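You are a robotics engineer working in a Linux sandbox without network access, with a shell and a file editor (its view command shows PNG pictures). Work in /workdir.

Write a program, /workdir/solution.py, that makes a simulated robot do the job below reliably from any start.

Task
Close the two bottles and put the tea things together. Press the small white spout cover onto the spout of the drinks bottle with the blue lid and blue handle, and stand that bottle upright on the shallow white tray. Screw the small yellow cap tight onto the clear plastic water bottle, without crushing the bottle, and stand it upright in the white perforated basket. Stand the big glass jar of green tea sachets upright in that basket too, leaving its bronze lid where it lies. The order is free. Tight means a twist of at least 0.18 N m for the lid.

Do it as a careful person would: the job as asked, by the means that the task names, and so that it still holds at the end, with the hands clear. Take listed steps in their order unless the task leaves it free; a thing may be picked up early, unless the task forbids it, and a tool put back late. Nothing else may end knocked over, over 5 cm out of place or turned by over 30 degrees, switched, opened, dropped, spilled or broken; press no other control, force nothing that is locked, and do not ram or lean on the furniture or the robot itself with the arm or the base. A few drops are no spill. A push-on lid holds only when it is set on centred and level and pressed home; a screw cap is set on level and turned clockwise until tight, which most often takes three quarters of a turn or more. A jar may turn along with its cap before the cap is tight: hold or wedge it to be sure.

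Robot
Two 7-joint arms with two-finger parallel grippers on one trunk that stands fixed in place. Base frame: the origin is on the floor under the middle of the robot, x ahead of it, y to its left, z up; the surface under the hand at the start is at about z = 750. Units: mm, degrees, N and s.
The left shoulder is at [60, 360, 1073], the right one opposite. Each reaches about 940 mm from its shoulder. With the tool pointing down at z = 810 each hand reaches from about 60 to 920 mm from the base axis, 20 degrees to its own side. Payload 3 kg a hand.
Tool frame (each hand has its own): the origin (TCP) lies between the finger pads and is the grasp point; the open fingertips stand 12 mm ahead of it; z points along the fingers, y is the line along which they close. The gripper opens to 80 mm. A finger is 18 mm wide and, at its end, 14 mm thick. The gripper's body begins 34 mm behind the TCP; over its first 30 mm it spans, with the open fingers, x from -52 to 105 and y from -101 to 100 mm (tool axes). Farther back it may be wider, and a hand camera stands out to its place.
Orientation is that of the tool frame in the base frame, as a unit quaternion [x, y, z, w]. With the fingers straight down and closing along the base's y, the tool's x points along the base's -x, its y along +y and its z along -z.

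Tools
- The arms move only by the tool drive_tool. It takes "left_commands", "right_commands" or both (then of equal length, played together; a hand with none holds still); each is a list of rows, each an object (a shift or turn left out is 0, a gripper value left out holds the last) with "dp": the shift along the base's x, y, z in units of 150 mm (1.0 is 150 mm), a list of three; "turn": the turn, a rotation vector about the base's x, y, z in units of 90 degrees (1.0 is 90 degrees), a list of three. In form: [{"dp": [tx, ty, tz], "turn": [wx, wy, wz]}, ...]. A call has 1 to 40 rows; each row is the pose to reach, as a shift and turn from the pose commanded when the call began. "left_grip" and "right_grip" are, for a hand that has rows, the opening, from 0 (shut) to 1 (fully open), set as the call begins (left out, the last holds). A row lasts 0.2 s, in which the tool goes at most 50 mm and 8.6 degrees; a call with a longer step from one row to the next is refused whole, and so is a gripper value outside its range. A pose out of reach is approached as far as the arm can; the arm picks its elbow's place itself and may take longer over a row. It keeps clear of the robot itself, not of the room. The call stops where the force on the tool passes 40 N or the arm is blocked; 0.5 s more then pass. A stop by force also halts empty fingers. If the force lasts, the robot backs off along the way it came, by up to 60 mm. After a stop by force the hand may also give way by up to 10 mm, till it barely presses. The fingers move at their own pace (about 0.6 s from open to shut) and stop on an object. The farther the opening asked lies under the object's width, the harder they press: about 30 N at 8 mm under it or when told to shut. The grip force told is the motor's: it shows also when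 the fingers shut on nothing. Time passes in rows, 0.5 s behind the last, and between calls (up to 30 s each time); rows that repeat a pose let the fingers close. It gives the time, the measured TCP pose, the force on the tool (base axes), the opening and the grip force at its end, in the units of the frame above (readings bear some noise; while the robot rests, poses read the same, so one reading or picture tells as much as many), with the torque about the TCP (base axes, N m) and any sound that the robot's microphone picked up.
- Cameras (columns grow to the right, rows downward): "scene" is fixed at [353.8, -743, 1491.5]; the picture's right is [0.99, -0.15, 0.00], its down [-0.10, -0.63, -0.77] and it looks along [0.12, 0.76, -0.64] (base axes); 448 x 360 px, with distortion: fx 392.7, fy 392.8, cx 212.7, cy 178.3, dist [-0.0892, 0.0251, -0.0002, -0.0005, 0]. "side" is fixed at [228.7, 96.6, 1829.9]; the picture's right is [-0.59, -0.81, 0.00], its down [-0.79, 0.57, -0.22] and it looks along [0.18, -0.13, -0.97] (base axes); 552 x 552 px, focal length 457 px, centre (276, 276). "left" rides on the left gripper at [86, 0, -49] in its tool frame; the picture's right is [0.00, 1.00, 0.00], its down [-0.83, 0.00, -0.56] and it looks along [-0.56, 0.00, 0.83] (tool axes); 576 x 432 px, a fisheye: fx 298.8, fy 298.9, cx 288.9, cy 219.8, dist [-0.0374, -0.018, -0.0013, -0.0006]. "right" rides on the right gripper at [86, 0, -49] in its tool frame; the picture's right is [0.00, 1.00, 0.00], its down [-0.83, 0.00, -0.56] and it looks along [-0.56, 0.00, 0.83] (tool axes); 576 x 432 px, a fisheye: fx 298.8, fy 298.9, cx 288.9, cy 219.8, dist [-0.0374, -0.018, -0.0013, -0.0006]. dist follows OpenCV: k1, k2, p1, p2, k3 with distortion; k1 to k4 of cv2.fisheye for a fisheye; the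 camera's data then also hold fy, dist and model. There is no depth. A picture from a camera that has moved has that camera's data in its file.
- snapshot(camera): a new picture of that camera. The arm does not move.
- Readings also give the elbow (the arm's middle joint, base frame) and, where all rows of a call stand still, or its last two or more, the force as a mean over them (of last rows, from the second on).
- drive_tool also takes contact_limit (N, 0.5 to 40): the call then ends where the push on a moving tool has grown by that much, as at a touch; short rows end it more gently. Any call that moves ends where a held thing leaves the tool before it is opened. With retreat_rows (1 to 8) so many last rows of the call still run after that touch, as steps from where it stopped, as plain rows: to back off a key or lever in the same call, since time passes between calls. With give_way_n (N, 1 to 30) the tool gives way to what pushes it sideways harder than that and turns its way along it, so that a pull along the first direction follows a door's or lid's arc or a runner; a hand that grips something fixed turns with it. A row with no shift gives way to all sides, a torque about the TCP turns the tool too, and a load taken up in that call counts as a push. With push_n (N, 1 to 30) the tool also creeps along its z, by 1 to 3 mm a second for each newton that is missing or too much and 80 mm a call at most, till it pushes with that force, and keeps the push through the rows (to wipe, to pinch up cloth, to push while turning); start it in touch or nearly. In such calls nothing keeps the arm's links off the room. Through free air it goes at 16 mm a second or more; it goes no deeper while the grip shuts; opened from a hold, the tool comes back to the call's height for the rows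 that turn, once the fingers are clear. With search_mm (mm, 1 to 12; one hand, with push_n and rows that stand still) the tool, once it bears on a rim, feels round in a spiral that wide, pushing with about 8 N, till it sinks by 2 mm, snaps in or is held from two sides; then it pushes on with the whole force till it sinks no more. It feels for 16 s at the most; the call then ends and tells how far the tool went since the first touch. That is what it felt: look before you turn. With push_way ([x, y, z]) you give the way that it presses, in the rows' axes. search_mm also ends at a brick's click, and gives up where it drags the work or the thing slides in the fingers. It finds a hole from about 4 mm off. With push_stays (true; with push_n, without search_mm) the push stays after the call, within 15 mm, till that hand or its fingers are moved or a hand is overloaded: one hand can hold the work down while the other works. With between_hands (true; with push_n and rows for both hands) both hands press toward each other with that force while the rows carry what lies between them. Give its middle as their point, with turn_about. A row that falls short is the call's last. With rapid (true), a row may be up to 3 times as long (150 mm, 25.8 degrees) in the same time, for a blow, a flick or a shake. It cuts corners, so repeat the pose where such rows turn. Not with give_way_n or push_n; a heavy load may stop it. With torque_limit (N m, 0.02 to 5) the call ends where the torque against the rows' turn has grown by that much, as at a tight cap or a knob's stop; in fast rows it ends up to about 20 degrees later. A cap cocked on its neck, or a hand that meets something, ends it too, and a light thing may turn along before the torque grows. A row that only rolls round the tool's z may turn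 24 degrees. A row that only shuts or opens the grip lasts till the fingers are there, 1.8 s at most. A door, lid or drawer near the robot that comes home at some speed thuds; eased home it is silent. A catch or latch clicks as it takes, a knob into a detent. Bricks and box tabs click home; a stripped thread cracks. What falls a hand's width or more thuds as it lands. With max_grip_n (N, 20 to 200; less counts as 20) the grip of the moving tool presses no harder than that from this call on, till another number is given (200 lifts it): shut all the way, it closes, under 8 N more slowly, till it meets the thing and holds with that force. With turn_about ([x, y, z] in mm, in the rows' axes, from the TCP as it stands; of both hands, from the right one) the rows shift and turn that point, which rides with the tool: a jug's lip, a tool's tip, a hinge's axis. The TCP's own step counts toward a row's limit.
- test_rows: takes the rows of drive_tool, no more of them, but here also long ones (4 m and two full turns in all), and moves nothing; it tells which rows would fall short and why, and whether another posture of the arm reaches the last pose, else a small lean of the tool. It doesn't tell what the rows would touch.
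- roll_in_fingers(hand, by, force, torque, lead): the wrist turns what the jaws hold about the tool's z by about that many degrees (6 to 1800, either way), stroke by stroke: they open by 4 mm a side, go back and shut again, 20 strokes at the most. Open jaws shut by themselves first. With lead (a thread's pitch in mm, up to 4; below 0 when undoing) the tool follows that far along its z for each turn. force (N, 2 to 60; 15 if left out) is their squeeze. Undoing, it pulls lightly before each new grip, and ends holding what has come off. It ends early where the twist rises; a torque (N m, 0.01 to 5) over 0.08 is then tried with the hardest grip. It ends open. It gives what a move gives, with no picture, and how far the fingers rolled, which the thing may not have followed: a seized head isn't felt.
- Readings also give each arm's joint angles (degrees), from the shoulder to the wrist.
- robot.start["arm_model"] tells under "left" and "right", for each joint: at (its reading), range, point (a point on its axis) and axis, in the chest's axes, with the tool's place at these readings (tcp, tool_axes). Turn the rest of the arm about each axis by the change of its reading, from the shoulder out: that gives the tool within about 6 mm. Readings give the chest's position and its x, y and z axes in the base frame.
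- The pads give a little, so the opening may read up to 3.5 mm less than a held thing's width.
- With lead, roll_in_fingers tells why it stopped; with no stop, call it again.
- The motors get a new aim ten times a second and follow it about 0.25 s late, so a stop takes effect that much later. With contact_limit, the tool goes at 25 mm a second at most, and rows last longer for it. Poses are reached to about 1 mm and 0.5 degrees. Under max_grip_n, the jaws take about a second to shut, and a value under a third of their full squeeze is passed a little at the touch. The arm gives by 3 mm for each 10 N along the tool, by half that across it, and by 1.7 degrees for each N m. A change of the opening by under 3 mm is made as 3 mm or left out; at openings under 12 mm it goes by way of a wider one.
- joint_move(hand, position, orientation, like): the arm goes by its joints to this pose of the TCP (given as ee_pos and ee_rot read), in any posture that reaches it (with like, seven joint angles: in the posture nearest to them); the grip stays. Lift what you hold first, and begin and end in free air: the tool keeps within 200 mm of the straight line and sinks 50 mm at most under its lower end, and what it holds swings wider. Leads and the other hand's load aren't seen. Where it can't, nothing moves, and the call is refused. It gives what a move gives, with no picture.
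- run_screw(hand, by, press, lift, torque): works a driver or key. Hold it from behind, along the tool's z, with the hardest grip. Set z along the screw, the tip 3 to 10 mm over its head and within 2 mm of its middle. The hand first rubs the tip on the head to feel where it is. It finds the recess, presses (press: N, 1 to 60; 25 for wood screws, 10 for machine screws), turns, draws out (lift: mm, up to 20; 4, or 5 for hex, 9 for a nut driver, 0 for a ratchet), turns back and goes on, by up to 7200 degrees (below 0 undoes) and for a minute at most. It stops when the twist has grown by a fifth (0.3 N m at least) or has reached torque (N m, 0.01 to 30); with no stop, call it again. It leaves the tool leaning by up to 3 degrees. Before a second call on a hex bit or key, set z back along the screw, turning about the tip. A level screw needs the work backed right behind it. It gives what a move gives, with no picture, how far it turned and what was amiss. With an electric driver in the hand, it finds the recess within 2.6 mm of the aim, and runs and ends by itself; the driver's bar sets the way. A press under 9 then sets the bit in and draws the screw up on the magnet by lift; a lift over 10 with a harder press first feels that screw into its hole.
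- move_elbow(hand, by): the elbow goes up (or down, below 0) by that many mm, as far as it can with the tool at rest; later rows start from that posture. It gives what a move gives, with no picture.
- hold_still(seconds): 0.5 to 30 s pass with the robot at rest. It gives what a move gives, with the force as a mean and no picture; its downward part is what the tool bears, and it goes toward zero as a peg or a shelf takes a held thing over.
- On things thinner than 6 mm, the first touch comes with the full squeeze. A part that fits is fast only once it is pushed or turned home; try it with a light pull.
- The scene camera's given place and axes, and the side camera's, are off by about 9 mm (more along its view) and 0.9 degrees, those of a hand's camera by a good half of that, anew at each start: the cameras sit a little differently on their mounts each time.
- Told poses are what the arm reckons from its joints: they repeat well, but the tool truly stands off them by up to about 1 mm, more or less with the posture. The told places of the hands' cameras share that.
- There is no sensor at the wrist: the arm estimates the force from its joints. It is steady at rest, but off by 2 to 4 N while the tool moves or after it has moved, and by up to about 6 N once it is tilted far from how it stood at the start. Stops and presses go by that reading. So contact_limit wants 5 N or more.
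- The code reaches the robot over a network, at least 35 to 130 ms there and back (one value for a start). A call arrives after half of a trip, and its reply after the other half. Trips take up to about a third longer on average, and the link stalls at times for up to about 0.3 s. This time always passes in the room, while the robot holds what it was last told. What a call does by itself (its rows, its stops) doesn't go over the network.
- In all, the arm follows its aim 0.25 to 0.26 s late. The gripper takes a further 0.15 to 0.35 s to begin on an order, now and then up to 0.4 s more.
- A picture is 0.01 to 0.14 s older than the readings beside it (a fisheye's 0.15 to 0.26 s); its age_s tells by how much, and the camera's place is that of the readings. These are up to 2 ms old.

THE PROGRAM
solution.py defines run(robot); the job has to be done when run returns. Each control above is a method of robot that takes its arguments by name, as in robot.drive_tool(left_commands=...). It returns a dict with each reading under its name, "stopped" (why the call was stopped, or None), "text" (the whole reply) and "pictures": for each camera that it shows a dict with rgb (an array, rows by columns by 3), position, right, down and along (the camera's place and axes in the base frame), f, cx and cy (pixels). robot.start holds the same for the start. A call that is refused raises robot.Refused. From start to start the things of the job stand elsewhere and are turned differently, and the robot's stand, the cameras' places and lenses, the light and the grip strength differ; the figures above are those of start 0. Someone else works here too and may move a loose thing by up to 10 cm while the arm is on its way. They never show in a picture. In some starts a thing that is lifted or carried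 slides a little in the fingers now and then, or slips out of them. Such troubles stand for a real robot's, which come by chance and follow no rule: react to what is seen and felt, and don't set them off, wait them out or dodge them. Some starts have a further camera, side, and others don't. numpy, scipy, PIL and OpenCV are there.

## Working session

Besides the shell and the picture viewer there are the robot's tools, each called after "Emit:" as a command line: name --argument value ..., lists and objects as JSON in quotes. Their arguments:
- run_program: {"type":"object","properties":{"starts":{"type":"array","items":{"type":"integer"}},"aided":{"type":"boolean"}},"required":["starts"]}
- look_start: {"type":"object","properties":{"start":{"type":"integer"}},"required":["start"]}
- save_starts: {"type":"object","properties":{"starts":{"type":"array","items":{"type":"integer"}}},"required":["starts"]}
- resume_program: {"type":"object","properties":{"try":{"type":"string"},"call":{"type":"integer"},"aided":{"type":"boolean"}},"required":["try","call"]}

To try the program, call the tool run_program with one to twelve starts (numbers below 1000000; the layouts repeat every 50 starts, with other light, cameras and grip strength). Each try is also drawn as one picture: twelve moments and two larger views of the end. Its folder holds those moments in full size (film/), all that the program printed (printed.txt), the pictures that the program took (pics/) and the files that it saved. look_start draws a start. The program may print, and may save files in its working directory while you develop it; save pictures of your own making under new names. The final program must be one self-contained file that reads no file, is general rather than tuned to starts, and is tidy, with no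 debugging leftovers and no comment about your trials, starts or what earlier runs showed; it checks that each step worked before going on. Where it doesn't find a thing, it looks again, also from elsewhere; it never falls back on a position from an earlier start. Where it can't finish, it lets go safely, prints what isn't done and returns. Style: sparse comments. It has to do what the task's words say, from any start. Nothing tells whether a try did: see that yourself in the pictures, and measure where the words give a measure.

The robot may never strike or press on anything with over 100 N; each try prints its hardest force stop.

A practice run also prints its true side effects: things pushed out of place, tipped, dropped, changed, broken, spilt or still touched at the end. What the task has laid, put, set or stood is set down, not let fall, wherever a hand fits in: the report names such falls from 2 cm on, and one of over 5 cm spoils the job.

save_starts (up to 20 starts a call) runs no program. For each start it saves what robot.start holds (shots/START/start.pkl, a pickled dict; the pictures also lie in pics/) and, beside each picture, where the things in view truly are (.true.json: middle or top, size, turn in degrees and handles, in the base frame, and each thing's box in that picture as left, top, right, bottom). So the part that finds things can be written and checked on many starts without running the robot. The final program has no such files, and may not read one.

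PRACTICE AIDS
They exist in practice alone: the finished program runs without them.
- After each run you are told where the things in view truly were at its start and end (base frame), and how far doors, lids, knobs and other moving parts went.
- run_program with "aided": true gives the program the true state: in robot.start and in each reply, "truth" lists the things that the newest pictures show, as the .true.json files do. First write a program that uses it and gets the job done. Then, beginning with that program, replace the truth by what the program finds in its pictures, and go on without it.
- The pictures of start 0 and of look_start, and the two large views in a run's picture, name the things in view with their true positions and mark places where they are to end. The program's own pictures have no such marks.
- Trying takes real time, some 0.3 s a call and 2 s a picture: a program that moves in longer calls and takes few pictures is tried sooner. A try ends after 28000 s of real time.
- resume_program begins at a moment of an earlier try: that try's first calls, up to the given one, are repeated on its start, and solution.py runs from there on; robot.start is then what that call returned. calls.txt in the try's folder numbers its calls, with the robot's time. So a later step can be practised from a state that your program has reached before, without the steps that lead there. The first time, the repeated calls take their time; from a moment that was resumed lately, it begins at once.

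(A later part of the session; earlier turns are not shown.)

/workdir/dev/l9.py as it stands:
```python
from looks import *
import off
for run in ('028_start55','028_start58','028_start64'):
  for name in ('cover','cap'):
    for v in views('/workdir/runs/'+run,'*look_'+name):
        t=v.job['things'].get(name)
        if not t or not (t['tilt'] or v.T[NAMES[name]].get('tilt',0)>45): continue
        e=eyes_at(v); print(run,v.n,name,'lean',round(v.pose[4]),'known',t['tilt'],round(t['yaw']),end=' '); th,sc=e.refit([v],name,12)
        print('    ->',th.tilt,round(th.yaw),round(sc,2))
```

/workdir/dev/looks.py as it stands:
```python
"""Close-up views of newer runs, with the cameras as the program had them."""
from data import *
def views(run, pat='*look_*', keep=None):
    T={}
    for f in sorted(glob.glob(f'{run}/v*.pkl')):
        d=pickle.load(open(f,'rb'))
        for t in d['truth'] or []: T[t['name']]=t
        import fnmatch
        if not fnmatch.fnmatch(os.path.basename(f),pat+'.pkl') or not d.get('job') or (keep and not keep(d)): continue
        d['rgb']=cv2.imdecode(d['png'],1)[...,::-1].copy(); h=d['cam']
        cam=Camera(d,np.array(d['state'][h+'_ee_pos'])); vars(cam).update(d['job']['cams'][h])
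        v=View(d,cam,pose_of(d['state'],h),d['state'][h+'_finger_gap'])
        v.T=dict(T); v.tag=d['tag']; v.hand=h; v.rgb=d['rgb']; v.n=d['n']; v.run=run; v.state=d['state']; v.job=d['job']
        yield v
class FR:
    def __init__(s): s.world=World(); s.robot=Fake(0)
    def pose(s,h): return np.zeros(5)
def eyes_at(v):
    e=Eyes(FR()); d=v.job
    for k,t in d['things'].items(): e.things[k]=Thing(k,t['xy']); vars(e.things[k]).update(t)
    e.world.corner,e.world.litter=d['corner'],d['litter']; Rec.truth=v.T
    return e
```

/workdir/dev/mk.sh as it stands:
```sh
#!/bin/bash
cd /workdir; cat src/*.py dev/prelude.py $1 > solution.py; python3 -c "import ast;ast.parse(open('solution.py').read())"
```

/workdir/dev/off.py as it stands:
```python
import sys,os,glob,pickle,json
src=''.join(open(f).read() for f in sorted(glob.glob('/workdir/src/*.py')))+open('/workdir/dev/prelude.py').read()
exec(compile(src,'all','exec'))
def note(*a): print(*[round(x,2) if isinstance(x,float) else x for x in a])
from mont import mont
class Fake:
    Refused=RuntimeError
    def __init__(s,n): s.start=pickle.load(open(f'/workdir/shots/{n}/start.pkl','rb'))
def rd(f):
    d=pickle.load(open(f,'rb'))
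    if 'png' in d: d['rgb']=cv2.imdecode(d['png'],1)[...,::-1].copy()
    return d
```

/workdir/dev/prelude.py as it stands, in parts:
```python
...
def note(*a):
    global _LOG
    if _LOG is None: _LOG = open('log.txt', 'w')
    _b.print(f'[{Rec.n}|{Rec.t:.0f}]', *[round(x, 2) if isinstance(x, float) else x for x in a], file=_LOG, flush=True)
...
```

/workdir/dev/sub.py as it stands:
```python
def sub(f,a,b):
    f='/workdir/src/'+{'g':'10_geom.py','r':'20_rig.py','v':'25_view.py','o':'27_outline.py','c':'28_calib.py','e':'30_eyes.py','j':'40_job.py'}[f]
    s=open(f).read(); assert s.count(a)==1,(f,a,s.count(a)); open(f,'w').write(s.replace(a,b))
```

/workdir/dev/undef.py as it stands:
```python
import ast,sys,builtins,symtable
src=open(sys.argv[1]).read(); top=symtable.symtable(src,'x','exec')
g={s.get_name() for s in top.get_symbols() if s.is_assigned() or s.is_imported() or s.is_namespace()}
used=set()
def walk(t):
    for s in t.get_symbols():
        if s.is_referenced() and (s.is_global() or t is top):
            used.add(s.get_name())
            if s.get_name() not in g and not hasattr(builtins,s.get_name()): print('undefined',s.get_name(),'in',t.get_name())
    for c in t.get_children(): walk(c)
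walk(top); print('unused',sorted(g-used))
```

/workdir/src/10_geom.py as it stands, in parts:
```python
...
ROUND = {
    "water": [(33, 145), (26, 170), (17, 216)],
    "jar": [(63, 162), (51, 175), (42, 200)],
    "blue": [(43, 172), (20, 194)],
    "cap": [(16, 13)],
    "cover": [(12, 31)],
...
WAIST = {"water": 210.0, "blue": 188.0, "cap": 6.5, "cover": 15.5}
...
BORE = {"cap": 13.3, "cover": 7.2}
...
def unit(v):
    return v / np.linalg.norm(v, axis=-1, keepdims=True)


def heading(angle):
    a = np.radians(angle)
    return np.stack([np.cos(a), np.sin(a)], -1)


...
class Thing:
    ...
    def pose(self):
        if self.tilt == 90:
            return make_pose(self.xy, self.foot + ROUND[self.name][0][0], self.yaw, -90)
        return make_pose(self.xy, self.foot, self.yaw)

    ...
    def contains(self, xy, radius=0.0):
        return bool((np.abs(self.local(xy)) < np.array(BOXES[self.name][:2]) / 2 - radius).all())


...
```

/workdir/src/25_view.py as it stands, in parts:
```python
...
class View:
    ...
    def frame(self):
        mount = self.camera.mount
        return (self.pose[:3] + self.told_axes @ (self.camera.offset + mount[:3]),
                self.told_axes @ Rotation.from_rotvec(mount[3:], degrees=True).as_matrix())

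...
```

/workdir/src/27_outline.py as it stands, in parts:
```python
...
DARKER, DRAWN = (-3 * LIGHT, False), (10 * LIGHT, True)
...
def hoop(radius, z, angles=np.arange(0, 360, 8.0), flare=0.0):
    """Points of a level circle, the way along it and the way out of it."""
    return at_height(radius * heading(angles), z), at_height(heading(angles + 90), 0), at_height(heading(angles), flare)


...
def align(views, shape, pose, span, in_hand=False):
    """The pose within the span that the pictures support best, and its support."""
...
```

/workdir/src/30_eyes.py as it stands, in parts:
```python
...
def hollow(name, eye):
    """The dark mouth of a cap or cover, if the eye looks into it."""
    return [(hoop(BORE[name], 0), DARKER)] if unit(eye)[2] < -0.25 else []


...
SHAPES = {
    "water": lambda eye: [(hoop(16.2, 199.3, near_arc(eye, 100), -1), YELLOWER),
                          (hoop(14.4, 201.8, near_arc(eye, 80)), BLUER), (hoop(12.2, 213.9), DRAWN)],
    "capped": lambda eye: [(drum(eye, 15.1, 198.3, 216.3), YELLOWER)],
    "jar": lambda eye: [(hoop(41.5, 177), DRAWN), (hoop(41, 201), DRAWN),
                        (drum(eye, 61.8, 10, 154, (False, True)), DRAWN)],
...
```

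```bash
cd /workdir/dev; python3 - <<'E'
from sub import sub
sub('e','''    "cap": (lambda eye: SHAPES["cap"](eye) + hollow("cap", eye), 0.25, 6.5),
    "cover": (lambda eye: SHAPES["cover"](eye) + hollow("cover", eye), 0.19, 15.5),
''','''    "cap": (SHAPES["cap"], 0.25, 6.5),
    "cover": (SHAPES["cover"], 0.19, 15.5),
''')
sub('e','''def hollow(name, eye):
    """The dark mouth of a cap or cover, if the eye looks into it."""
    return [(hoop(BORE[name], 0), DARKER)] if unit(eye)[2] < -0.25 else []
''','''def gapes(views, name, pose):
    """Whether the dark mouth of a cap or cover shows, with its waist at this pose."""
    dark = align(views, lambda eye: [(hoop(BORE[name], -WAIST[name]), DARKER)], pose, (1.5, 1.5, 0, 0, 0))[1]
    note('   hollow', float(dark))  #D
    return dark > 0.24
''')
sub('e','''            overturned = found + (0, 0, 2 * WAIST[name], 0, 180)
            dark = align(views, lambda eye: hollow(name, eye), overturned, (1.5, 1.5, 0, 0, 0))[1]
            note('   hollow', float(dark))  #D
            tilt = 180 * (dark > 0.25)
''','''            tilt = 180 * gapes(views, name, found + (0, 0, WAIST[name], 0, 180))
''')
sub('e','''            same, reverse = (align(views, shape, found + (0, 0, 0, turn, 0), (3, 3, 0, 0, 0)) for turn in (0, 180))
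            note('   same/reverse', float(same[1]), float(reverse[1]))  #D
            found, score = reverse if reverse[1] > 1.08 * same[1] else same
''','''            facing = unit(views[0].frame()[0] - found[:3])[:2] @ heading(found[3])
            note('   facing', float(facing))  #D
            if len(views) == 1 and abs(facing) > 0.35:
                found[3] += 180 * (facing > 0)
                found[3] += 180 * (not gapes(views, name, found))
''')
sub('j',"self.things[box].contains(self.things[name].xy, ROUND[name][0][0]))","self.things[box].contains(self.things[name].xy, 0.8 * ROUND[name][0][0]))")
E
sed -i "s/for run in (.*/for run in ('025_start55','025_start58','025_start64','028_start55','028_start58','028_start64','029_start62'):/" l9.py
python3 l9.py | paste -sd' ' | sed 's/ 02\([0-9]\)_start/\n\1 /g' | sed 's/  */ /g' | grep facing
```

```text
5 55 276 cover lean 30 known 90 105 hollow -0.05 facing -0.72 hollow 0.48 -> 90 104 2.28
5 55 298 cover lean 30 known 90 104 hollow -0.04 facing 0.72 hollow -0.04 -> 90 464 2.59
5 55 132 cap lean 30 known 90 -135 hollow 0.34 facing -0.74 hollow 0.31 -> 90 -133 2.19
5 55 326 cap lean -46 known 90 -132 hollow -0.02 facing -0.13 -> 90 -133 2.08
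5 55 328 cap lean -46 known 90 -133 hollow -0.0 facing -0.15 -> 90 -133 2.1
5 58 260 cover lean 30 known 90 -105 hollow -0.06 facing -0.73 hollow 0.36 -> 90 -105 1.54
5 58 285 cover lean -46 known 90 -105 hollow -0.05 facing -0.18 -> 90 -105 1.83
5 58 287 cover lean -46 known 90 -105 hollow -0.06 facing -0.19 -> 90 -104 1.78
5 58 406 cap lean 0 known 180 0 hollow 0.39 facing 0.59 hollow -0.02 -> 180 0 1.58
5 58 409 cap lean 0 known 180 0 hollow 0.35 facing 0.67 hollow -0.03 -> 180 0 1.52
5 58 477 cap lean 30 known 90 -120 hollow -0.04 facing -0.74 hollow 0.26 -> 90 -121 2.12
5 64 138 cap lean 30 known 90 165 hollow -0.03 facing -0.73 hollow 0.27 -> 90 169 2.08
8 55 190 cover lean -46 known 90 323 hollow -0.1 facing -0.15 -> 90 322 2.0
8 55 193 cover lean -46 known 90 322 hollow -0.09 facing -0.15 -> 90 322 1.98
8 55 220 cover lean 30 known 90 347 hollow -0.05 facing 0.71 hollow -0.05 -> 90 707 2.04
8 55 385 cap lean 15 known 90 138 hollow 0.05 facing 0.69 hollow 0.12 -> 90 497 2.1
8 58 268 cover lean 15 known 90 1 hollow -0.05 facing -0.68 hollow 0.01 -> 90 180 2.31
8 58 299 cover lean -15 known 90 1 hollow -0.07 facing 0.48 hollow 0.42 -> 90 180 1.78
8 58 302 cover lean -15 known 90 0 hollow -0.05 facing 0.56 hollow 0.44 -> 90 180 1.79
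8 58 313 cover lean 30 known 90 30 hollow -0.04 facing 0.71 hollow 0.39 -> 90 210 1.66
8 58 432 cover lean 0 known 90 92 hollow -0.07 facing 0.62 hollow -0.02 -> 90 452 2.07
8 58 434 cover lean 0 known 90 92 hollow -0.04 facing 0.73 hollow -0.03 -> 90 452 1.95
8 58 447 cover lean 30 known 90 92 hollow -0.04 facing 0.71 hollow -0.04 -> 90 452 1.91
8 58 571 cover lean -46 known 90 92 hollow -0.03 facing -0.17 -> 90 93 1.67
8 58 573 cover lean -46 known 90 93 hollow -0.05 facing -0.19 -> 90 93 1.57
8 58 127 cap lean -15 known 90 107 hollow -0.09 facing 0.5 hollow 0.16 -> 90 468 2.02
8 58 129 cap lean -15 known 90 108 hollow -0.07 facing 0.57 hollow 0.14 -> 90 465 2.02
8 58 138 cap lean 15 known 90 105 hollow -0.02 facing 0.69 hollow 0.11 -> 90 468 2.04
8 64 288 cover lean -30 known 90 -42 hollow -0.09 facing -0.31 -> 90 -43 2.09
8 64 290 cover lean -30 known 90 -43 hollow -0.09 facing -0.37 hollow 0.08 -> 90 136 2.26
8 64 299 cover lean -46 known 90 16 hollow -0.08 facing -0.16 -> 90 16 2.03
8 64 301 cover lean -46 known 90 16 hollow -0.1 facing -0.19 -> 90 18 1.9
9 62 135 cap lean -15 known 90 -45 hollow 0.01 facing -0.51 hollow 0.32 -> 90 -46 2.08
9 62 277 cap lean -30 known 90 316 hollow 0.0 facing -0.35 hollow 0.4 -> 90 314 2.03
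9 62 279 cap lean -30 known 90 314 hollow 0.01 facing -0.42 hollow 0.3 -> 90 313 2.06
9 62 301 cap lean -30 known 90 675 hollow 0.01 facing -0.36 hollow 0.39 -> 90 674 2.06
9 62 303 cap lean -30 known 90 674 hollow 0.02 facing -0.42 hollow 0.33 -> 90 674 1.99
9 62 325 cap lean -46 known 90 1035 hollow -0.0 facing -0.2 -> 90 1034 2.06
9 62 327 cap lean -46 known 90 1034 hollow 0.0 facing -0.23 -> 90 1034 2.06
```

```bash
cd /workdir; sed -i 's/return dark > 0.24/return dark > 0.22/' src/30_eyes.py; dev/mk.sh dev/empty.py; python3 dev/undef.py solution.py; grep -E "corner|see (tray|blue)" runs/029_start107/log.txt | cut -c1-200
```

```text
unused ['_time', 'load_job', 'run']
[30|58] corner [300.  442.5] [array([ 1.3,  0.9, -0.6, -0.4,  0.1, -0.6]), array([-3.6, -0.6,  5.7, -0. ,  0. , -0.5])]
[30|58]   see tray [377.2 292.1]   score 1.91 [1.9] [-0.8  0.1] -0.3
[30|58]   see blue [ 651.7 -180.8]   score 2.26 [2.3] [1.4 0.5] 0.0
[95|248]   see tray [376.8 291.7]   score 1.51 [1.5 1.3 0.6 0.3 0.8 0.8 0.2] [-1.2 -0.3] -0.6
[95|248]   see blue [ 651.5 -181.3]   score 2.78 [2.8] [ 1.2 -0. ] 0.0
[127|323]   see tray [376.6 291.6]   score 1.43 [1.4 1.2 0.6 0.3 0.3 0.2 0.5] [-1.4 -0.4] -0.8
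[127|323]   see blue [ 651.3 -181.2]   score 2.81 [2.8] [1.  0.1] 0.0
[159|400]   see tray [376.1 292.6]   score 2.13 [2.1] [-1.9  0.6] -1.2
[159|400]   see blue [ 651.1 -180.9]   score 2.81 [2.8] [0.8 0.4] 0.0
[161|408]   see blue [ 651.2 -180.6]   score 2.59 [1.  2.6] 0.0
[188|465]   see tray [381.4 288.1]   score 1.35 [1.3 1.1 0.3 0.3 0.5 0.4 0.4] [ 3.4 -3.9] 2.0
[188|465]   see blue [370.6 295.5]   score 1.46 [ 1.5  0.1 -0.2 -0.2  1.2  0.2  0.1  0.6  0.9  0.8] [-4.5  5.6] -0.2
[190|478]   see blue [377.5 292.6]   score 1.91 [2.8 2.9] -0.2
[219|540]   see tray [380.  289.4]   score 1.3 [1.3 1.1 0.3 0.4 0.6 0.4 0.7] [ 2.  -2.6] 2.2
[219|540]   see blue [377.  287.2]   score 1.31 [ 1.3  0.1 -0.2  1.1 -0.2  0.7  0.2  0.6  0.9  0.8] [-0.7  4.5] -0.6
[232|562]   see blue [379.5 285.5]   score 2.43 [1.2 1.9] -0.6
[235|564]   see blue [379.6 285.9]   score 2.12 [1.8 2.2] -0.6
[243|575]   see blue [381.1 286.2] closed  score 2.2 [0.8 2.8] -0.6
[252|590]   see blue [381.9 286.4] closed  score 2.14 [1.1 1.7] -0.6
[269|625]   see tray [381.9 288. ]   score 1.38 [1.4 0.3 1.2 0.5 0.6 0.4 0.7] [ 3.9 -4. ] 2.1
[269|625]   see blue [379.3 288.5] closed  score 1.14 [ 1.1  0.  -0.2 -0.2  0.3  0.   0.7  0.5  1.   0.8] [-1.5  3.8] -0.6
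```

Emit:
run_program --starts '[110,111,112,113,114,115,116,117,118,119,120,121]' --aided true

```text
start 110: the program ran to its end; ended at 632 s after 263 calls; force stops 0; side effects: none; picture: runs/030_start110/film.png
truly, at the start (base frame, mm): blue bottle lid middle [736.0, -249.0, 920.0], turned 45.0 degrees; water bottle middle [942.0, 230.0, 856.0], turned -71.0 degrees; blue drinks bottle middle [751.0, -236.0, 831.0], turned 45.0 degrees; shallow white tray middle [466.0, 161.0, 761.0], turned -84.0 degrees; white basket top [441.0, -198.0, 753.0], turned -83.0 degrees; big glass jar middle [805.0, -38.0, 850.0], turned -90.0 degrees; tall carton inner long flap middle [876.0, 391.0, 1288.0], turned to 168.3 degrees (shut 0.0, open 175.0); biscuit tub lid middle [917.0, 389.0, 1025.0], turned -90.0 degrees; lid middle [680.0, 150.0, 756.0], turned -90.0 degrees; biscuit tub middle [917.0, 389.0, 966.0], turned -90.0 degrees; pink phone middle [739.0, 301.0, 755.0], turned -87.0 degrees; white spout cover middle [640.0, 40.0, 765.0], turned -90.0 degrees; green bag of rice crackers middle [846.0, -520.0, 1145.0], turned -88.0 degrees; white plastic basket middle [441.0, -198.0, 790.0], turned -83.0 degrees; tea sachet middle [762.0, -27.0, 819.0], turned 79.0 degrees; tea sachet middle [798.0, -6.0, 818.0], turned -154.0 degrees
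truly, at the end (base frame, mm): blue bottle lid middle [464.0, 161.0, 924.0], turned 45.0 degrees; water bottle middle [451.0, -267.0, 859.0], turned -65.0 degrees; blue drinks bottle middle [479.0, 174.0, 835.0], turned 45.0 degrees; shallow white tray middle [466.0, 161.0, 761.0], turned -84.0 degrees; white basket top [441.0, -198.0, 753.0], turned -83.0 degrees; big glass jar middle [434.0, -155.0, 853.0], turned -133.0 degrees; lid middle [451.0, -267.0, 963.0], turned -174.0 degrees
truly, parts that move: tall carton inner long flap turns from 0 (shut) to 175 (open) degrees: 168.3 at the start, 168.3 to 168.3 on the way, 168.3 at the end; controller thumb stick turns from 0 (shut) to 22 (open) degrees: 0 at the start, 0 to 0 on the way, 0 at the end; controller grip button slides from 0 (shut) to 3 (open) mm: -0 at the start, -0 to -0 on the way, -0 at the end; controller menu button slides from 0 (shut) to 1 (open) mm: -0 at the start, -0 to -0 on the way, -0 at the end; controller power button slides from 0 (shut) to 1 (open) mm: -0 at the start, -0 to -0 on the way, -0 at the end; phone side key slides from 0 (shut) to 1 (open) mm: -0 at the start, -0 to -0 on the way, -0 at the end
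setback (screw the cap tight onto the water bottle): there is no way to carry the water

start 111: the program ran to its end; ended at 535 s after 227 calls; force stops 0; side effects: none; picture: runs/030_start111/film.png
truly, at the start (base frame, mm): blue bottle lid middle [703.0, -183.0, 920.0], turned -123.0 degrees; water bottle middle [813.0, 153.0, 856.0], turned -93.0 degrees; blue drinks bottle middle [691.0, -199.0, 831.0], turned -123.0 degrees; shallow white tray middle [460.0, 141.0, 761.0], turned 7.0 degrees; white basket top [378.0, -156.0, 753.0], turned -29.0 degrees; big glass jar middle [705.0, -38.0, 850.0], turned -90.0 degrees; green bag of rice crackers middle [746.0, -520.0, 1145.0], turned -88.0 degrees; biscuit tub lid middle [817.0, 389.0, 1025.0], turned -90.0 degrees; controller menu button middle [630.0, -359.0, 796.0], slid to -0.0 (shut 0.0, open 1.0); controller thumb stick middle [638.0, -380.0, 802.0], turned to 0.0 degrees (shut 0.0, open 22.0); controller power button middle [618.0, -371.0, 796.0], slid to -0.0 (shut 0.0, open 1.0); big parcel middle [749.0, -595.0, 1015.0], turned -93.0 degrees; game controller middle [589.0, -374.0, 773.0], turned -88.0 degrees; biscuit tub middle [817.0, 389.0, 966.0], turned -90.0 degrees; controller grip button middle [579.0, -368.0, 770.0], slid to -0.0 (shut 0.0, open 3.0); tea sachet middle [716.0, -67.0, 818.0], turned 31.0 degrees
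truly, at the end (base frame, mm): blue bottle lid middle [462.0, 142.0, 924.0], turned -123.0 degrees; water bottle middle [319.0, -121.0, 859.0], turned -95.0 degrees; blue drinks bottle middle [450.0, 126.0, 835.0], turned -123.0 degrees; shallow white tray middle [460.0, 141.0, 761.0], turned 7.0 degrees; white basket top [378.0, -156.0, 753.0], turned -29.0 degrees; big glass jar middle [419.0, -179.0, 853.0], turned -94.0 degrees
truly, parts that move: controller menu button slides from 0 (shut) to 1 (open) mm: -0 at the start, -0 to -0 on the way, -0 at the end; controller thumb stick turns from 0 (shut) to 22 (open) degrees: 0 at the start, 0 to 0 on the way, 0 at the end; controller power button slides from 0 (shut) to 1 (open) mm: -0 at the start, -0 to -0 on the way, -0 at the end; controller grip button slides from 0 (shut) to 3 (open) mm: -0 at the start, -0 to -0 on the way, -0 at the end; phone side key slides from 0 (shut) to 1 (open) mm: -0 at the start, -0 to -0 on the way, -0 at the end

start 112: the program ran to its end; ended at 600 s after 244 calls; force stops 0; side effects: none; picture: runs/030_start112/film.png
truly, at the start (base frame, mm): blue bottle lid middle [757.0, -194.0, 920.0], turned 124.0 degrees; water bottle middle [931.0, 290.0, 856.0], turned -98.0 degrees; blue drinks bottle middle [747.0, -177.0, 831.0], turned 124.0 degrees; shallow white tray middle [533.0, 404.0, 761.0], turned -41.0 degrees; white basket top [439.0, -221.0, 753.0], turned -79.0 degrees; big glass jar middle [805.0, 11.0, 850.0], turned -90.0 degrees; green bag of rice crackers middle [845.0, -470.0, 1145.0], turned -88.0 degrees; controller thumb stick middle [738.0, -330.0, 802.0], turned to 0.0 degrees (shut 0.0, open 22.0); controller grip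 button middle [679.0, -318.0, 770.0], slid to -0.0 (shut 0.0, open 3.0); game controller middle [689.0, -324.0, 773.0], turned -88.0 degrees; big parcel middle [849.0, -545.0, 1015.0], turned -93.0 degrees; white plastic basket middle [439.0, -221.0, 790.0], turned -79.0 degrees; big white box middle [741.0, -535.0, 827.0], turned -92.0 degrees; white spout cover middle [640.0, 90.0, 765.0], turned -90.0 degrees; tea sachet middle [773.0, 7.0, 822.0], turned -79.0 degrees; lid middle [680.0, 200.0, 756.0], turned -90.0 degrees
truly, at the end (base frame, mm): blue bottle lid middle [532.0, 402.0, 924.0], turned 124.0 degrees; water bottle middle [451.0, -290.0, 859.0], turned -68.0 degrees; blue drinks bottle middle [522.0, 419.0, 835.0], turned 124.0 degrees; shallow white tray middle [533.0, 404.0, 761.0], turned -41.0 degrees; white basket top [439.0, -221.0, 753.0], turned -79.0 degrees; big glass jar middle [435.0, -177.0, 853.0], turned -91.0 degrees; lid middle [451.0, -290.0, 963.0], turned 180.0 degrees; white spout cover middle [537.0, 408.0, 939.0], turned -90.0 degrees
truly, parts that move: controller thumb stick turns from 0 (shut) to 22 (open) degrees: 0 at the start, 0 to 0 on the way, 0 at the end; controller grip button slides from 0 (shut) to 3 (open) mm: -0 at the start, -0 to -0 on the way, -0 at the end; tall carton inner long flap turns from 0 (shut) to 175 (open) degrees: 168.3 at the start, 168.3 to 168.3 on the way, 168.3 at the end; controller menu button slides from 0 (shut) to 1 (open) mm: -0 at the start, -0 to -0 on the way, -0 at the end; controller power button slides from 0 (shut) to 1 (open) mm: -0 at the start, -0 to -0 on the way, -0 at the end; phone side key slides from 0 (shut) to 1 (open) mm: -0 at the start, -0 to -0 on the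 way, -0 at the end; tall carton near short flap turns from 0 (shut) to 175 (open) degrees: -0 at the start, -0 to -0 on the way, -0 at the end

start 113: the program ran to its end; ended at 561 s after 233 calls; force stops 0; side effects: none; picture: runs/030_start113/film.png
truly, at the start (base frame, mm): blue bottle lid middle [787.0, -165.0, 920.0], turned -121.0 degrees; water bottle middle [820.0, 232.0, 856.0], turned 144.0 degrees; blue drinks bottle middle [776.0, -181.0, 831.0], turned -121.0 degrees; shallow white tray middle [512.0, 145.0, 761.0], turned -137.0 degrees; white basket top [542.0, -82.0, 753.0], turned -176.0 degrees; big glass jar middle [855.0, 11.0, 850.0], turned -90.0 degrees; green bag of rice crackers middle [895.0, -470.0, 1145.0], turned -88.0 degrees; controller grip button middle [729.0, -318.0, 770.0], slid to -0.0 (shut 0.0, open 3.0); controller thumb stick middle [788.0, -330.0, 802.0], turned to 0.0 degrees (shut 0.0, open 22.0); game controller middle [739.0, -324.0, 773.0], turned -88.0 degrees; white plastic basket middle [542.0, -82.0, 790.0], turned -176.0 degrees; white spout cover middle [690.0, 90.0, 765.0], turned -90.0 degrees; lid middle [730.0, 200.0, 756.0], turned -90.0 degrees; big parcel middle [899.0, -545.0, 1015.0], turned -93.0 degrees; big white box middle [791.0, -535.0, 827.0], turned -92.0 degrees; tea sachet middle [812.0, 23.0, 819.0], turned 79.0 degrees
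truly, at the end (base frame, mm): blue bottle lid middle [514.0, 143.0, 924.0], turned -122.0 degrees; water bottle middle [473.0, -88.0, 859.0], turned 146.0 degrees; blue drinks bottle middle [503.0, 126.0, 835.0], turned -122.0 degrees; shallow white tray middle [512.0, 145.0, 761.0], turned -137.0 degrees; white basket top [542.0, -82.0, 753.0], turned -176.0 degrees; big glass jar middle [587.0, -81.0, 853.0], turned -98.0 degrees
truly, parts that move: controller grip button slides from 0 (shut) to 3 (open) mm: -0 at the start, -0 to -0 on the way, -0 at the end; controller thumb stick turns from 0 (shut) to 22 (open) degrees: 0 at the start, 0 to 0 on the way, 0 at the end; controller menu button slides from 0 (shut) to 1 (open) mm: -0 at the start, -0 to -0 on the way, -0 at the end; controller power button slides from 0 (shut) to 1 (open) mm: -0 at the start, -0 to -0 on the way, -0 at the end; phone side key slides from 0 (shut) to 1 (open) mm: -0 at the start, -0 to -0 on the way, -0 at the end

start 114: the program ran to its end; ended at 582 s after 244 calls; force stops 0; side effects: none; picture: runs/030_start114/film.png
truly, at the start (base frame, mm): blue bottle lid middle [788.0, -215.0, 920.0], turned -62.0 degrees; water bottle middle [907.0, 158.0, 856.0], turned 22.0 degrees; blue drinks bottle middle [796.0, -234.0, 831.0], turned -62.0 degrees; shallow white tray middle [549.0, 251.0, 761.0], turned -89.0 degrees; white basket top [481.0, -339.0, 753.0], turned -93.0 degrees; big glass jar middle [855.0, -38.0, 850.0], turned -90.0 degrees; white plastic basket middle [481.0, -339.0, 790.0], turned -93.0 degrees; white spout cover middle [690.0, 40.0, 765.0], turned -90.0 degrees; lid middle [730.0, 150.0, 756.0], turned -90.0 degrees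; controller grip button middle [729.0, -368.0, 770.0], slid to -0.0 (shut 0.0, open 3.0); biscuit tub lid middle [967.0, 389.0, 1025.0], turned -90.0 degrees; tea sachet middle [812.0, -27.0, 819.0], turned 79.0 degrees
truly, at the end (base frame, mm): blue bottle lid middle [551.0, 251.0, 924.0], turned -61.0 degrees; water bottle middle [475.0, -410.0, 859.0], turned 27.0 degrees; blue drinks bottle middle [559.0, 233.0, 835.0], turned -61.0 degrees; shallow white tray middle [549.0, 251.0, 761.0], turned -89.0 degrees; white basket top [481.0, -339.0, 753.0], turned -93.0 degrees; big glass jar middle [488.0, -293.0, 853.0], turned -45.0 degrees; lid middle [475.0, -410.0, 963.0], turned -179.0 degrees; tea sachet middle [449.0, -317.0, 822.0], turned 123.0 degrees; tea sachet middle [458.0, -305.0, 822.0], turned -39.0 degrees
truly, parts that move: controller grip button slides from 0 (shut) to 3 (open) mm: -0 at the start, -0 to -0 on the way, -0 at the end; controller power button slides from 0 (shut) to 1 (open) mm: -0 at the start, -0 to -0 on the way, -0 at the end; controller thumb stick turns from 0 (shut) to 22 (open) degrees: 0 at the start, 0 to 0 on the way, 0 at the end; controller menu button slides from 0 (shut) to 1 (open) mm: -0 at the start, -0 to -0 on the way, -0 at the end

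start 115: the program ran to its end; ended at 589 s after 245 calls; force stops 0; side effects: none; picture: runs/030_start115/film.png
truly, at the start (base frame, mm): blue bottle lid middle [719.0, -30.0, 920.0], turned 174.0 degrees; water bottle middle [887.0, 160.0, 856.0], turned 103.0 degrees; blue drinks bottle middle [699.0, -27.0, 831.0], turned 174.0 degrees; shallow white tray middle [507.0, 318.0, 761.0], turned -82.0 degrees; white basket top [521.0, -249.0, 753.0], turned -84.0 degrees; big glass jar middle [855.0, 11.0, 850.0], turned -90.0 degrees; white plastic basket middle [521.0, -249.0, 790.0], turned -84.0 degrees; controller grip button middle [729.0, -318.0, 770.0], slid to -0.0 (shut 0.0, open 3.0); controller thumb stick middle [788.0, -330.0, 802.0], turned to 0.0 degrees (shut 0.0, open 22.0); game controller middle [739.0, -324.0, 773.0], turned -88.0 degrees; green bag of rice crackers middle [895.0, -470.0, 1145.0], turned -88.0 degrees; tea sachet middle [823.0, 7.0, 822.0], turned -79.0 degrees; tea sachet middle [812.0, 23.0, 819.0], turned 79.0 degrees; tea sachet middle [851.0, 6.0, 821.0], turned 79.0 degrees; white spout cover middle [690.0, 90.0, 765.0], turned -90.0 degrees; tea sachet middle [866.0, -17.0, 818.0], turned 31.0 degrees
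truly, at the end (base frame, mm): blue bottle lid middle [509.0, 317.0, 924.0], turned 173.0 degrees; water bottle middle [528.0, -319.0, 859.0], turned 94.0 degrees; blue drinks bottle middle [490.0, 321.0, 835.0], turned 173.0 degrees; shallow white tray middle [507.0, 318.0, 761.0], turned -82.0 degrees; white basket top [521.0, -249.0, 753.0], turned -84.0 degrees; big glass jar middle [515.0, -196.0, 853.0], turned -91.0 degrees; white spout cover middle [508.0, 325.0, 939.0], turned -90.0 degrees; lid middle [528.0, -319.0, 963.0], turned -99.0 degrees
truly, parts that move: controller grip button slides from 0 (shut) to 3 (open) mm: -0 at the start, -0 to -0 on the way, -0 at the end; controller thumb stick turns from 0 (shut) to 22 (open) degrees: 0 at the start, 0 to 0 on the way, 0 at the end; tall carton inner long flap turns from 0 (shut) to 175 (open) degrees: 168.3 at the start, 168.3 to 168.3 on the way, 168.3 at the end; controller menu button slides from 0 (shut) to 1 (open) mm: -0 at the start, -0 to -0 on the way, -0 at the end; controller power button slides from 0 (shut) to 1 (open) mm: -0 at the start, -0 to -0 on the way, -0 at the end; phone side key slides from 0 (shut) to 1 (open) mm: -0 at the start, -0 to -0 on the way, -0 at the end

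start 116: the program ran to its end; ended at 3292 s after 1319 calls; force stops 9, the hardest at 59 N; side effects: jar tipped; basket was pushed out of place; jar was dropped, not set down; big glass jar was let fall 14 cm into its place; picture: runs/030_start116/film.png
truly, at the start (base frame, mm): blue bottle lid middle [739.0, -280.0, 920.0], turned 157.0 degrees; water bottle middle [807.0, 30.0, 856.0], turned -154.0 degrees; blue drinks bottle middle [722.0, -271.0, 831.0], turned 157.0 degrees; shallow white tray middle [418.0, 217.0, 761.0], turned -50.0 degrees; white basket top [407.0, -147.0, 753.0], turned 86.0 degrees; big glass jar middle [755.0, -89.0, 850.0], turned -90.0 degrees; green bag of rice crackers middle [795.0, -570.0, 1145.0], turned -88.0 degrees; tall carton inner long flap middle [826.0, 341.0, 1288.0], turned to 168.3 degrees (shut 0.0, open 175.0); lid middle [630.0, 100.0, 756.0], turned -90.0 degrees; controller thumb stick middle [688.0, -430.0, 802.0], turned to 0.0 degrees (shut 0.0, open 22.0); tea sachet middle [723.0, -93.0, 822.0], turned -79.0 degrees; white spout cover middle [590.0, -10.0, 765.0], turned -90.0 degrees; white plastic basket middle [407.0, -147.0, 790.0], turned 86.0 degrees; controller grip button middle [629.0, -418.0, 770.0], slid to -0.0 (shut 0.0, open 3.0); tea sachet middle [712.0, -77.0, 819.0], turned 79.0 degrees; game controller middle [639.0, -424.0, 773.0], turned -88.0 degrees
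truly, at the end (base frame, mm): blue bottle lid middle [416.0, 215.0, 924.0], turned 157.0 degrees; water bottle middle [541.0, -170.0, 856.0], turned -159.0 degrees; blue drinks bottle middle [398.0, 224.0, 835.0], turned 157.0 degrees; shallow white tray middle [418.0, 217.0, 761.0], turned -50.0 degrees; white basket top [401.0, -81.0, 753.0], turned 93.0 degrees; big glass jar middle [395.0, -106.0, 812.0], turned -167.0 degrees; white spout cover middle [417.0, 222.0, 939.0], turned -91.0 degrees
truly, parts that move: tall carton inner long flap turns from 0 (shut) to 175 (open) degrees: 168.3 at the start, 168.3 to 168.3 on the way, 168.3 at the end; controller thumb stick turns from 0 (shut) to 22 (open) degrees: 0 at the start, 0 to 0 on the way, 0 at the end; controller grip button slides from 0 (shut) to 3 (open) mm: -0 at the start, -0 to -0 on the way, -0 at the end; tall carton near short flap turns from 0 (shut) to 175 (open) degrees: -0 at the start, -0 to -0 on the way, -0 at the end; controller menu button slides from 0 (shut) to 1 (open) mm: -0 at the start, -0 to -0 on the way, -0 at the end; controller power button slides from 0 (shut) to 1 (open) mm: -0 at the start, -0 to -0 on the way, -0 at the end; phone side key slides from 0 (shut) to 1 (open) mm: -0 at the start, -0 to -0 on the way, -0 at the end
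setback (stand the jar in the basket): the jar didn't arrive: stopped in row 32 (right hand): the held thing left the tool; the commanded pose is now the measured one
setback (stand the jar in the basket): the jar isn't where it was
setback (stand the water bottle in the basket): something is in the way under the water
setback (stand the water bottle in the basket): something is in the way under the water
setback (stand the jar in the basket): the jar isn't where it was
setback (stand the jar in the basket): the jar isn't where it was
setback (stand the water bottle in the basket): something is in the way under the water
setback (stand the water bottle in the basket): something is in the way under the water
setback (stand the jar in the basket): the jar has moved or turned over
setback (stand the jar in the basket): the jar isn't where it was
setback (stand the water bottle in the basket): something is in the way under the water
setback (stand the water bottle in the basket): something is in the way under the water
setback (stand the jar in the basket): the jar isn't where it was
setback (stand the jar in the basket): the jar isn't where it was
setback (stand the water bottle in the basket): something is in the way under the water
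setback (stand the water bottle in the basket): something is in the way under the water
setback (stand the jar in the basket): the jar isn't where it was
setback (stand the water bottle in the basket): something is in the way under the water
not done: stand the jar in the basket
not done: stand the water bottle in the basket

start 117: the program ran to its end; ended at 567 s after 239 calls; force stops 0; side effects: none; picture: runs/030_start117/film.png
truly, at the start (base frame, mm): blue bottle lid middle [783.0, -215.0, 920.0], turned 21.0 degrees; water bottle middle [966.0, 300.0, 856.0], turned -59.0 degrees; blue drinks bottle middle [802.0, -209.0, 831.0], turned 21.0 degrees; shallow white tray middle [488.0, 304.0, 761.0], turned 59.0 degrees; white basket top [610.0, -150.0, 753.0], turned -90.0 degrees; big glass jar middle [855.0, 12.0, 850.0], turned -90.0 degrees; green bag of rice crackers middle [896.0, -470.0, 1145.0], turned -88.0 degrees; white plastic basket middle [610.0, -150.0, 790.0], turned -90.0 degrees; controller grip button middle [729.0, -318.0, 770.0], slid to -0.0 (shut 0.0, open 3.0); controller thumb stick middle [788.0, -330.0, 802.0], turned to 0.0 degrees (shut 0.0, open 22.0); game controller middle [739.0, -324.0, 773.0], turned -88.0 degrees; big parcel middle [899.0, -545.0, 1015.0], turned -93.0 degrees
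truly, at the end (base frame, mm): blue bottle lid middle [487.0, 306.0, 924.0], turned 21.0 degrees; water bottle middle [611.0, -220.0, 859.0], turned -65.0 degrees; blue drinks bottle middle [506.0, 312.0, 835.0], turned 21.0 degrees; shallow white tray middle [488.0, 304.0, 761.0], turned 59.0 degrees; white basket top [610.0, -150.0, 753.0], turned -90.0 degrees; big glass jar middle [611.0, -108.0, 853.0], turned -95.0 degrees; white spout cover middle [492.0, 300.0, 939.0], turned -45.0 degrees
truly, parts that move: controller grip button slides from 0 (shut) to 3 (open) mm: -0 at the start, -0 to -0 on the way, -0 at the end; controller thumb stick turns from 0 (shut) to 22 (open) degrees: 0 at the start, 0 to 0 on the way, 0 at the end; controller menu button slides from 0 (shut) to 1 (open) mm: -0 at the start, -0 to -0 on the way, -0 at the end; controller power button slides from 0 (shut) to 1 (open) mm: -0 at the start, -0 to -0 on the way, -0 at the end; phone side key slides from 0 (shut) to 1 (open) mm: -0 at the start, -0 to -0 on the way, -0 at the end

start 118: the program ran to its end; ended at 542 s after 232 calls; force stops 0; side effects: none; picture: runs/030_start118/film.png
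truly, at the start (base frame, mm): blue bottle lid middle [652.0, -184.0, 920.0], turned -38.0 degrees; water bottle middle [866.0, -65.0, 856.0], turned 4.0 degrees; blue drinks bottle middle [667.0, -197.0, 831.0], turned -38.0 degrees; shallow white tray middle [357.0, 145.0, 761.0], turned 69.0 degrees; white basket top [354.0, -305.0, 753.0], turned -79.0 degrees; big glass jar middle [705.0, -38.0, 850.0], turned -90.0 degrees; green bag of rice crackers middle [746.0, -520.0, 1145.0], turned -88.0 degrees; tall carton inner long flap middle [776.0, 391.0, 1288.0], turned to 168.3 degrees (shut 0.0, open 175.0); biscuit tub lid middle [817.0, 389.0, 1025.0], turned -90.0 degrees; white plastic basket middle [354.0, -305.0, 790.0], turned -79.0 degrees; controller thumb stick middle [638.0, -380.0, 802.0], turned to 0.0 degrees (shut 0.0, open 22.0); lid middle [580.0, 150.0, 756.0], turned -90.0 degrees; big parcel middle [749.0, -595.0, 1015.0], turned -93.0 degrees; white spout cover middle [540.0, 40.0, 765.0], turned -90.0 degrees; tea sachet middle [662.0, -27.0, 819.0], turned 79.0 degrees; tea sachet middle [698.0, -6.0, 818.0], turned -154.0 degrees
truly, at the end (base frame, mm): blue bottle lid middle [358.0, 148.0, 924.0], turned -38.0 degrees; water bottle middle [368.0, -371.0, 859.0], turned 0.0 degrees; blue drinks bottle middle [373.0, 135.0, 835.0], turned -38.0 degrees; shallow white tray middle [357.0, 145.0, 761.0], turned 69.0 degrees; white basket top [354.0, -305.0, 753.0], turned -79.0 degrees; big glass jar middle [345.0, -261.0, 853.0], turned -90.0 degrees; lid middle [368.0, -371.0, 963.0], turned 0.0 degrees; tea sachet middle [356.0, -289.0, 821.0], turned 30.0 degrees; tea sachet middle [367.0, -269.0, 822.0], turned 25.0 degrees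; tea sachet middle [346.0, -257.0, 822.0], turned 77.0 degrees; tea sachet middle [315.0, -248.0, 822.0], turned -82.0 degrees; tea sachet middle [301.0, -250.0, 822.0], turned 79.0 degrees; tea sachet middle [363.0, -257.0, 819.0], turned 36.0 degrees; white plastic basket middle [354.0, -305.0, 790.0], turned -79.0 degrees; tall carton near short flap middle [684.0, 569.0, 1276.0], turned to -0.0 degrees (shut 0.0, open 175.0)
truly, parts that move: tall carton inner long flap turns from 0 (shut) to 175 (open) degrees: 168.3 at the start, 168.3 to 168.3 on the way, 168.3 at the end; controller thumb stick turns from 0 (shut) to 22 (open) degrees: 0 at the start, 0 to 0 on the way, 0 at the end; controller grip button slides from 0 (shut) to 3 (open) mm: -0 at the start, -0 to -0 on the way, -0 at the end; tall carton near short flap turns from 0 (shut) to 175 (open) degrees: -0 at the start, -0 to -0 on the way, -0 at the end; controller menu button slides from 0 (shut) to 1 (open) mm: -0 at the start, -0 to -0 on the way, -0 at the end; controller power button slides from 0 (shut) to 1 (open) mm: -0 at the start, -0 to -0 on the way, -0 at the end

start 119: the program ran to its end; ended at 554 s after 236 calls; force stops 0; side effects: none; picture: runs/030_start119/film.png
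truly, at the start (base frame, mm): blue bottle lid middle [633.0, -270.0, 920.0], turned -110.0 degrees; water bottle middle [779.0, 160.0, 856.0], turned 64.0 degrees; blue drinks bottle middle [625.0, -288.0, 831.0], turned -110.0 degrees; shallow white tray middle [392.0, 119.0, 761.0], turned -59.0 degrees; white basket top [331.0, -170.0, 753.0], turned -13.0 degrees; big glass jar middle [655.0, -89.0, 850.0], turned -90.0 degrees; biscuit tub lid middle [767.0, 339.0, 1025.0], turned -90.0 degrees; pink pen cap middle [865.0, 278.0, 1012.0], turned -90.0 degrees; biscuit tub middle [767.0, 339.0, 966.0], turned -90.0 degrees; red pen cap middle [848.0, 335.0, 999.0], turned -86.0 degrees; black marker cap middle [872.0, 330.0, 1003.0], turned -85.0 degrees; red pen middle [838.0, 315.0, 961.0], turned -86.0 degrees; pink pen middle [867.0, 291.0, 967.0], turned -90.0 degrees; black marker middle [858.0, 313.0, 963.0], turned -85.0 degrees; clear pen holder middle [847.0, 309.0, 947.0], turned -98.0 degrees; clear pack of pen refills middle [854.0, 360.0, 970.0], turned -98.0 degrees
truly, at the end (base frame, mm): blue bottle lid middle [392.0, 119.0, 924.0], turned -110.0 degrees; water bottle middle [265.0, -156.0, 859.0], turned 153.0 degrees; blue drinks bottle middle [384.0, 101.0, 835.0], turned -110.0 degrees; shallow white tray middle [392.0, 119.0, 761.0], turned -59.0 degrees; white basket top [331.0, -170.0, 753.0], turned -13.0 degrees; big glass jar middle [373.0, -180.0, 853.0], turned -87.0 degrees; lid middle [265.0, -156.0, 963.0], turned 44.0 degrees; green bag of rice crackers middle [695.0, -570.0, 1145.0], turned -88.0 degrees
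truly, parts that move: controller menu button slides from 0 (shut) to 1 (open) mm: -0 at the start, -0 to -0 on the way, -0 at the end; controller power button slides from 0 (shut) to 1 (open) mm: -0 at the start, -0 to -0 on the way, -0 at the end; controller thumb stick turns from 0 (shut) to 22 (open) degrees: 0 at the start, 0 to 0 on the way, 0 at the end; controller grip button slides from 0 (shut) to 3 (open) mm: -0 at the start, -0 to -0 on the way, -0 at the end

start 120: the program ran to its end; ended at 564 s after 241 calls; force stops 0; side effects: none; picture: runs/030_start120/film.png
truly, at the start (base frame, mm): blue bottle lid middle [687.0, -263.0, 920.0], turned -17.0 degrees; water bottle middle [829.0, 36.0, 856.0], turned -118.0 degrees; blue drinks bottle middle [706.0, -270.0, 831.0], turned -17.0 degrees; shallow white tray middle [486.0, 181.0, 761.0], turned -140.0 degrees; white basket top [405.0, -237.0, 753.0], turned 83.0 degrees; big glass jar middle [755.0, -89.0, 850.0], turned -90.0 degrees; tall carton inner long flap middle [826.0, 341.0, 1288.0], turned to 168.3 degrees (shut 0.0, open 175.0); controller thumb stick middle [688.0, -430.0, 802.0], turned to 0.0 degrees (shut 0.0, open 22.0); biscuit tub lid middle [867.0, 339.0, 1025.0], turned -90.0 degrees; controller grip button middle [629.0, -418.0, 770.0], slid to -0.0 (shut 0.0, open 3.0); game controller middle [639.0, -424.0, 773.0], turned -88.0 degrees; tall carton near short flap middle [734.0, 518.0, 1276.0], turned to -0.0 degrees (shut 0.0, open 175.0); tea sachet middle [723.0, -93.0, 822.0], turned -79.0 degrees; tea sachet middle [766.0, -117.0, 818.0], turned 31.0 degrees; tea sachet middle [751.0, -94.0, 821.0], turned 79.0 degrees; tea sachet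 middle [712.0, -77.0, 819.0], turned 79.0 degrees
truly, at the end (base frame, mm): blue bottle lid middle [487.0, 184.0, 924.0], turned -17.0 degrees; water bottle middle [398.0, -304.0, 859.0], turned -116.0 degrees; blue drinks bottle middle [506.0, 177.0, 835.0], turned -17.0 degrees; shallow white tray middle [486.0, 181.0, 761.0], turned -140.0 degrees; white basket top [405.0, -237.0, 753.0], turned 83.0 degrees; big glass jar middle [412.0, -194.0, 853.0], turned -97.0 degrees; lid middle [398.0, -304.0, 963.0], turned -17.0 degrees
truly, parts that move: tall carton inner long flap turns from 0 (shut) to 175 (open) degrees: 168.3 at the start, 168.3 to 168.3 on the way, 168.3 at the end; controller thumb stick turns from 0 (shut) to 22 (open) degrees: 0 at the start, 0 to 0 on the way, 0 at the end; controller grip button slides from 0 (shut) to 3 (open) mm: -0 at the start, -0 to -0 on the way, -0 at the end; tall carton near short flap turns from 0 (shut) to 175 (open) degrees: -0 at the start, -0 to -0 on the way, -0 at the end; controller menu button slides from 0 (shut) to 1 (open) mm: -0 at the start, -0 to -0 on the way, -0 at the end; controller power button slides from 0 (shut) to 1 (open) mm: -0 at the start, -0 to -0 on the way, -0 at the end

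start 121: the program ran to its end; ended at 583 s after 236 calls; force stops 0; side effects: none; picture: runs/030_start121/film.png
truly, at the start (base frame, mm): blue bottle lid middle [701.0, -227.0, 920.0], turned 56.0 degrees; water bottle middle [873.0, 110.0, 856.0], turned 92.0 degrees; blue drinks bottle middle [713.0, -211.0, 831.0], turned 56.0 degrees; shallow white tray middle [443.0, 70.0, 761.0], turned -116.0 degrees; white basket top [467.0, -229.0, 753.0], turned 77.0 degrees; big glass jar middle [805.0, -38.0, 850.0], turned -90.0 degrees; white plastic basket middle [467.0, -229.0, 790.0], turned 77.0 degrees; controller grip button middle [679.0, -368.0, 770.0], slid to -0.0 (shut 0.0, open 3.0); controller thumb stick middle [738.0, -380.0, 802.0], turned to 0.0 degrees (shut 0.0, open 22.0); biscuit tub lid middle [917.0, 389.0, 1025.0], turned -90.0 degrees; game controller middle [689.0, -374.0, 773.0], turned -88.0 degrees; green bag of rice crackers middle [846.0, -520.0, 1145.0], turned -88.0 degrees; lid middle [680.0, 150.0, 756.0], turned -90.0 degrees; tea sachet middle [762.0, -27.0, 819.0], turned 79.0 degrees; tea sachet middle [798.0, -6.0, 818.0], turned -154.0 degrees; white spout cover middle [640.0, 40.0, 765.0], turned -90.0 degrees
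truly, at the end (base frame, mm): blue bottle lid middle [444.0, 70.0, 924.0], turned 56.0 degrees; water bottle middle [451.0, -297.0, 859.0], turned 100.0 degrees; blue drinks bottle middle [456.0, 86.0, 835.0], turned 56.0 degrees; shallow white tray middle [443.0, 70.0, 761.0], turned -116.0 degrees; white basket top [467.0, -229.0, 753.0], turned 77.0 degrees; big glass jar middle [477.0, -187.0, 853.0], turned -89.0 degrees; lid middle [451.0, -297.0, 963.0], turned -169.0 degrees
truly, parts that move: controller grip button slides from 0 (shut) to 3 (open) mm: -0 at the start, -0 to -0 on the way, -0 at the end; controller thumb stick turns from 0 (shut) to 22 (open) degrees: 0 at the start, 0 to 0 on the way, 0 at the end; controller menu button slides from 0 (shut) to 1 (open) mm: -0 at the start, -0 to -0 on the way, -0 at the end; controller power button slides from 0 (shut) to 1 (open) mm: -0 at the start, -0 to -0 on the way, -0 at the end; phone side key slides from 0 (shut) to 1 (open) mm: -0 at the start, -0 to -0 on the way, -0 at the end
```

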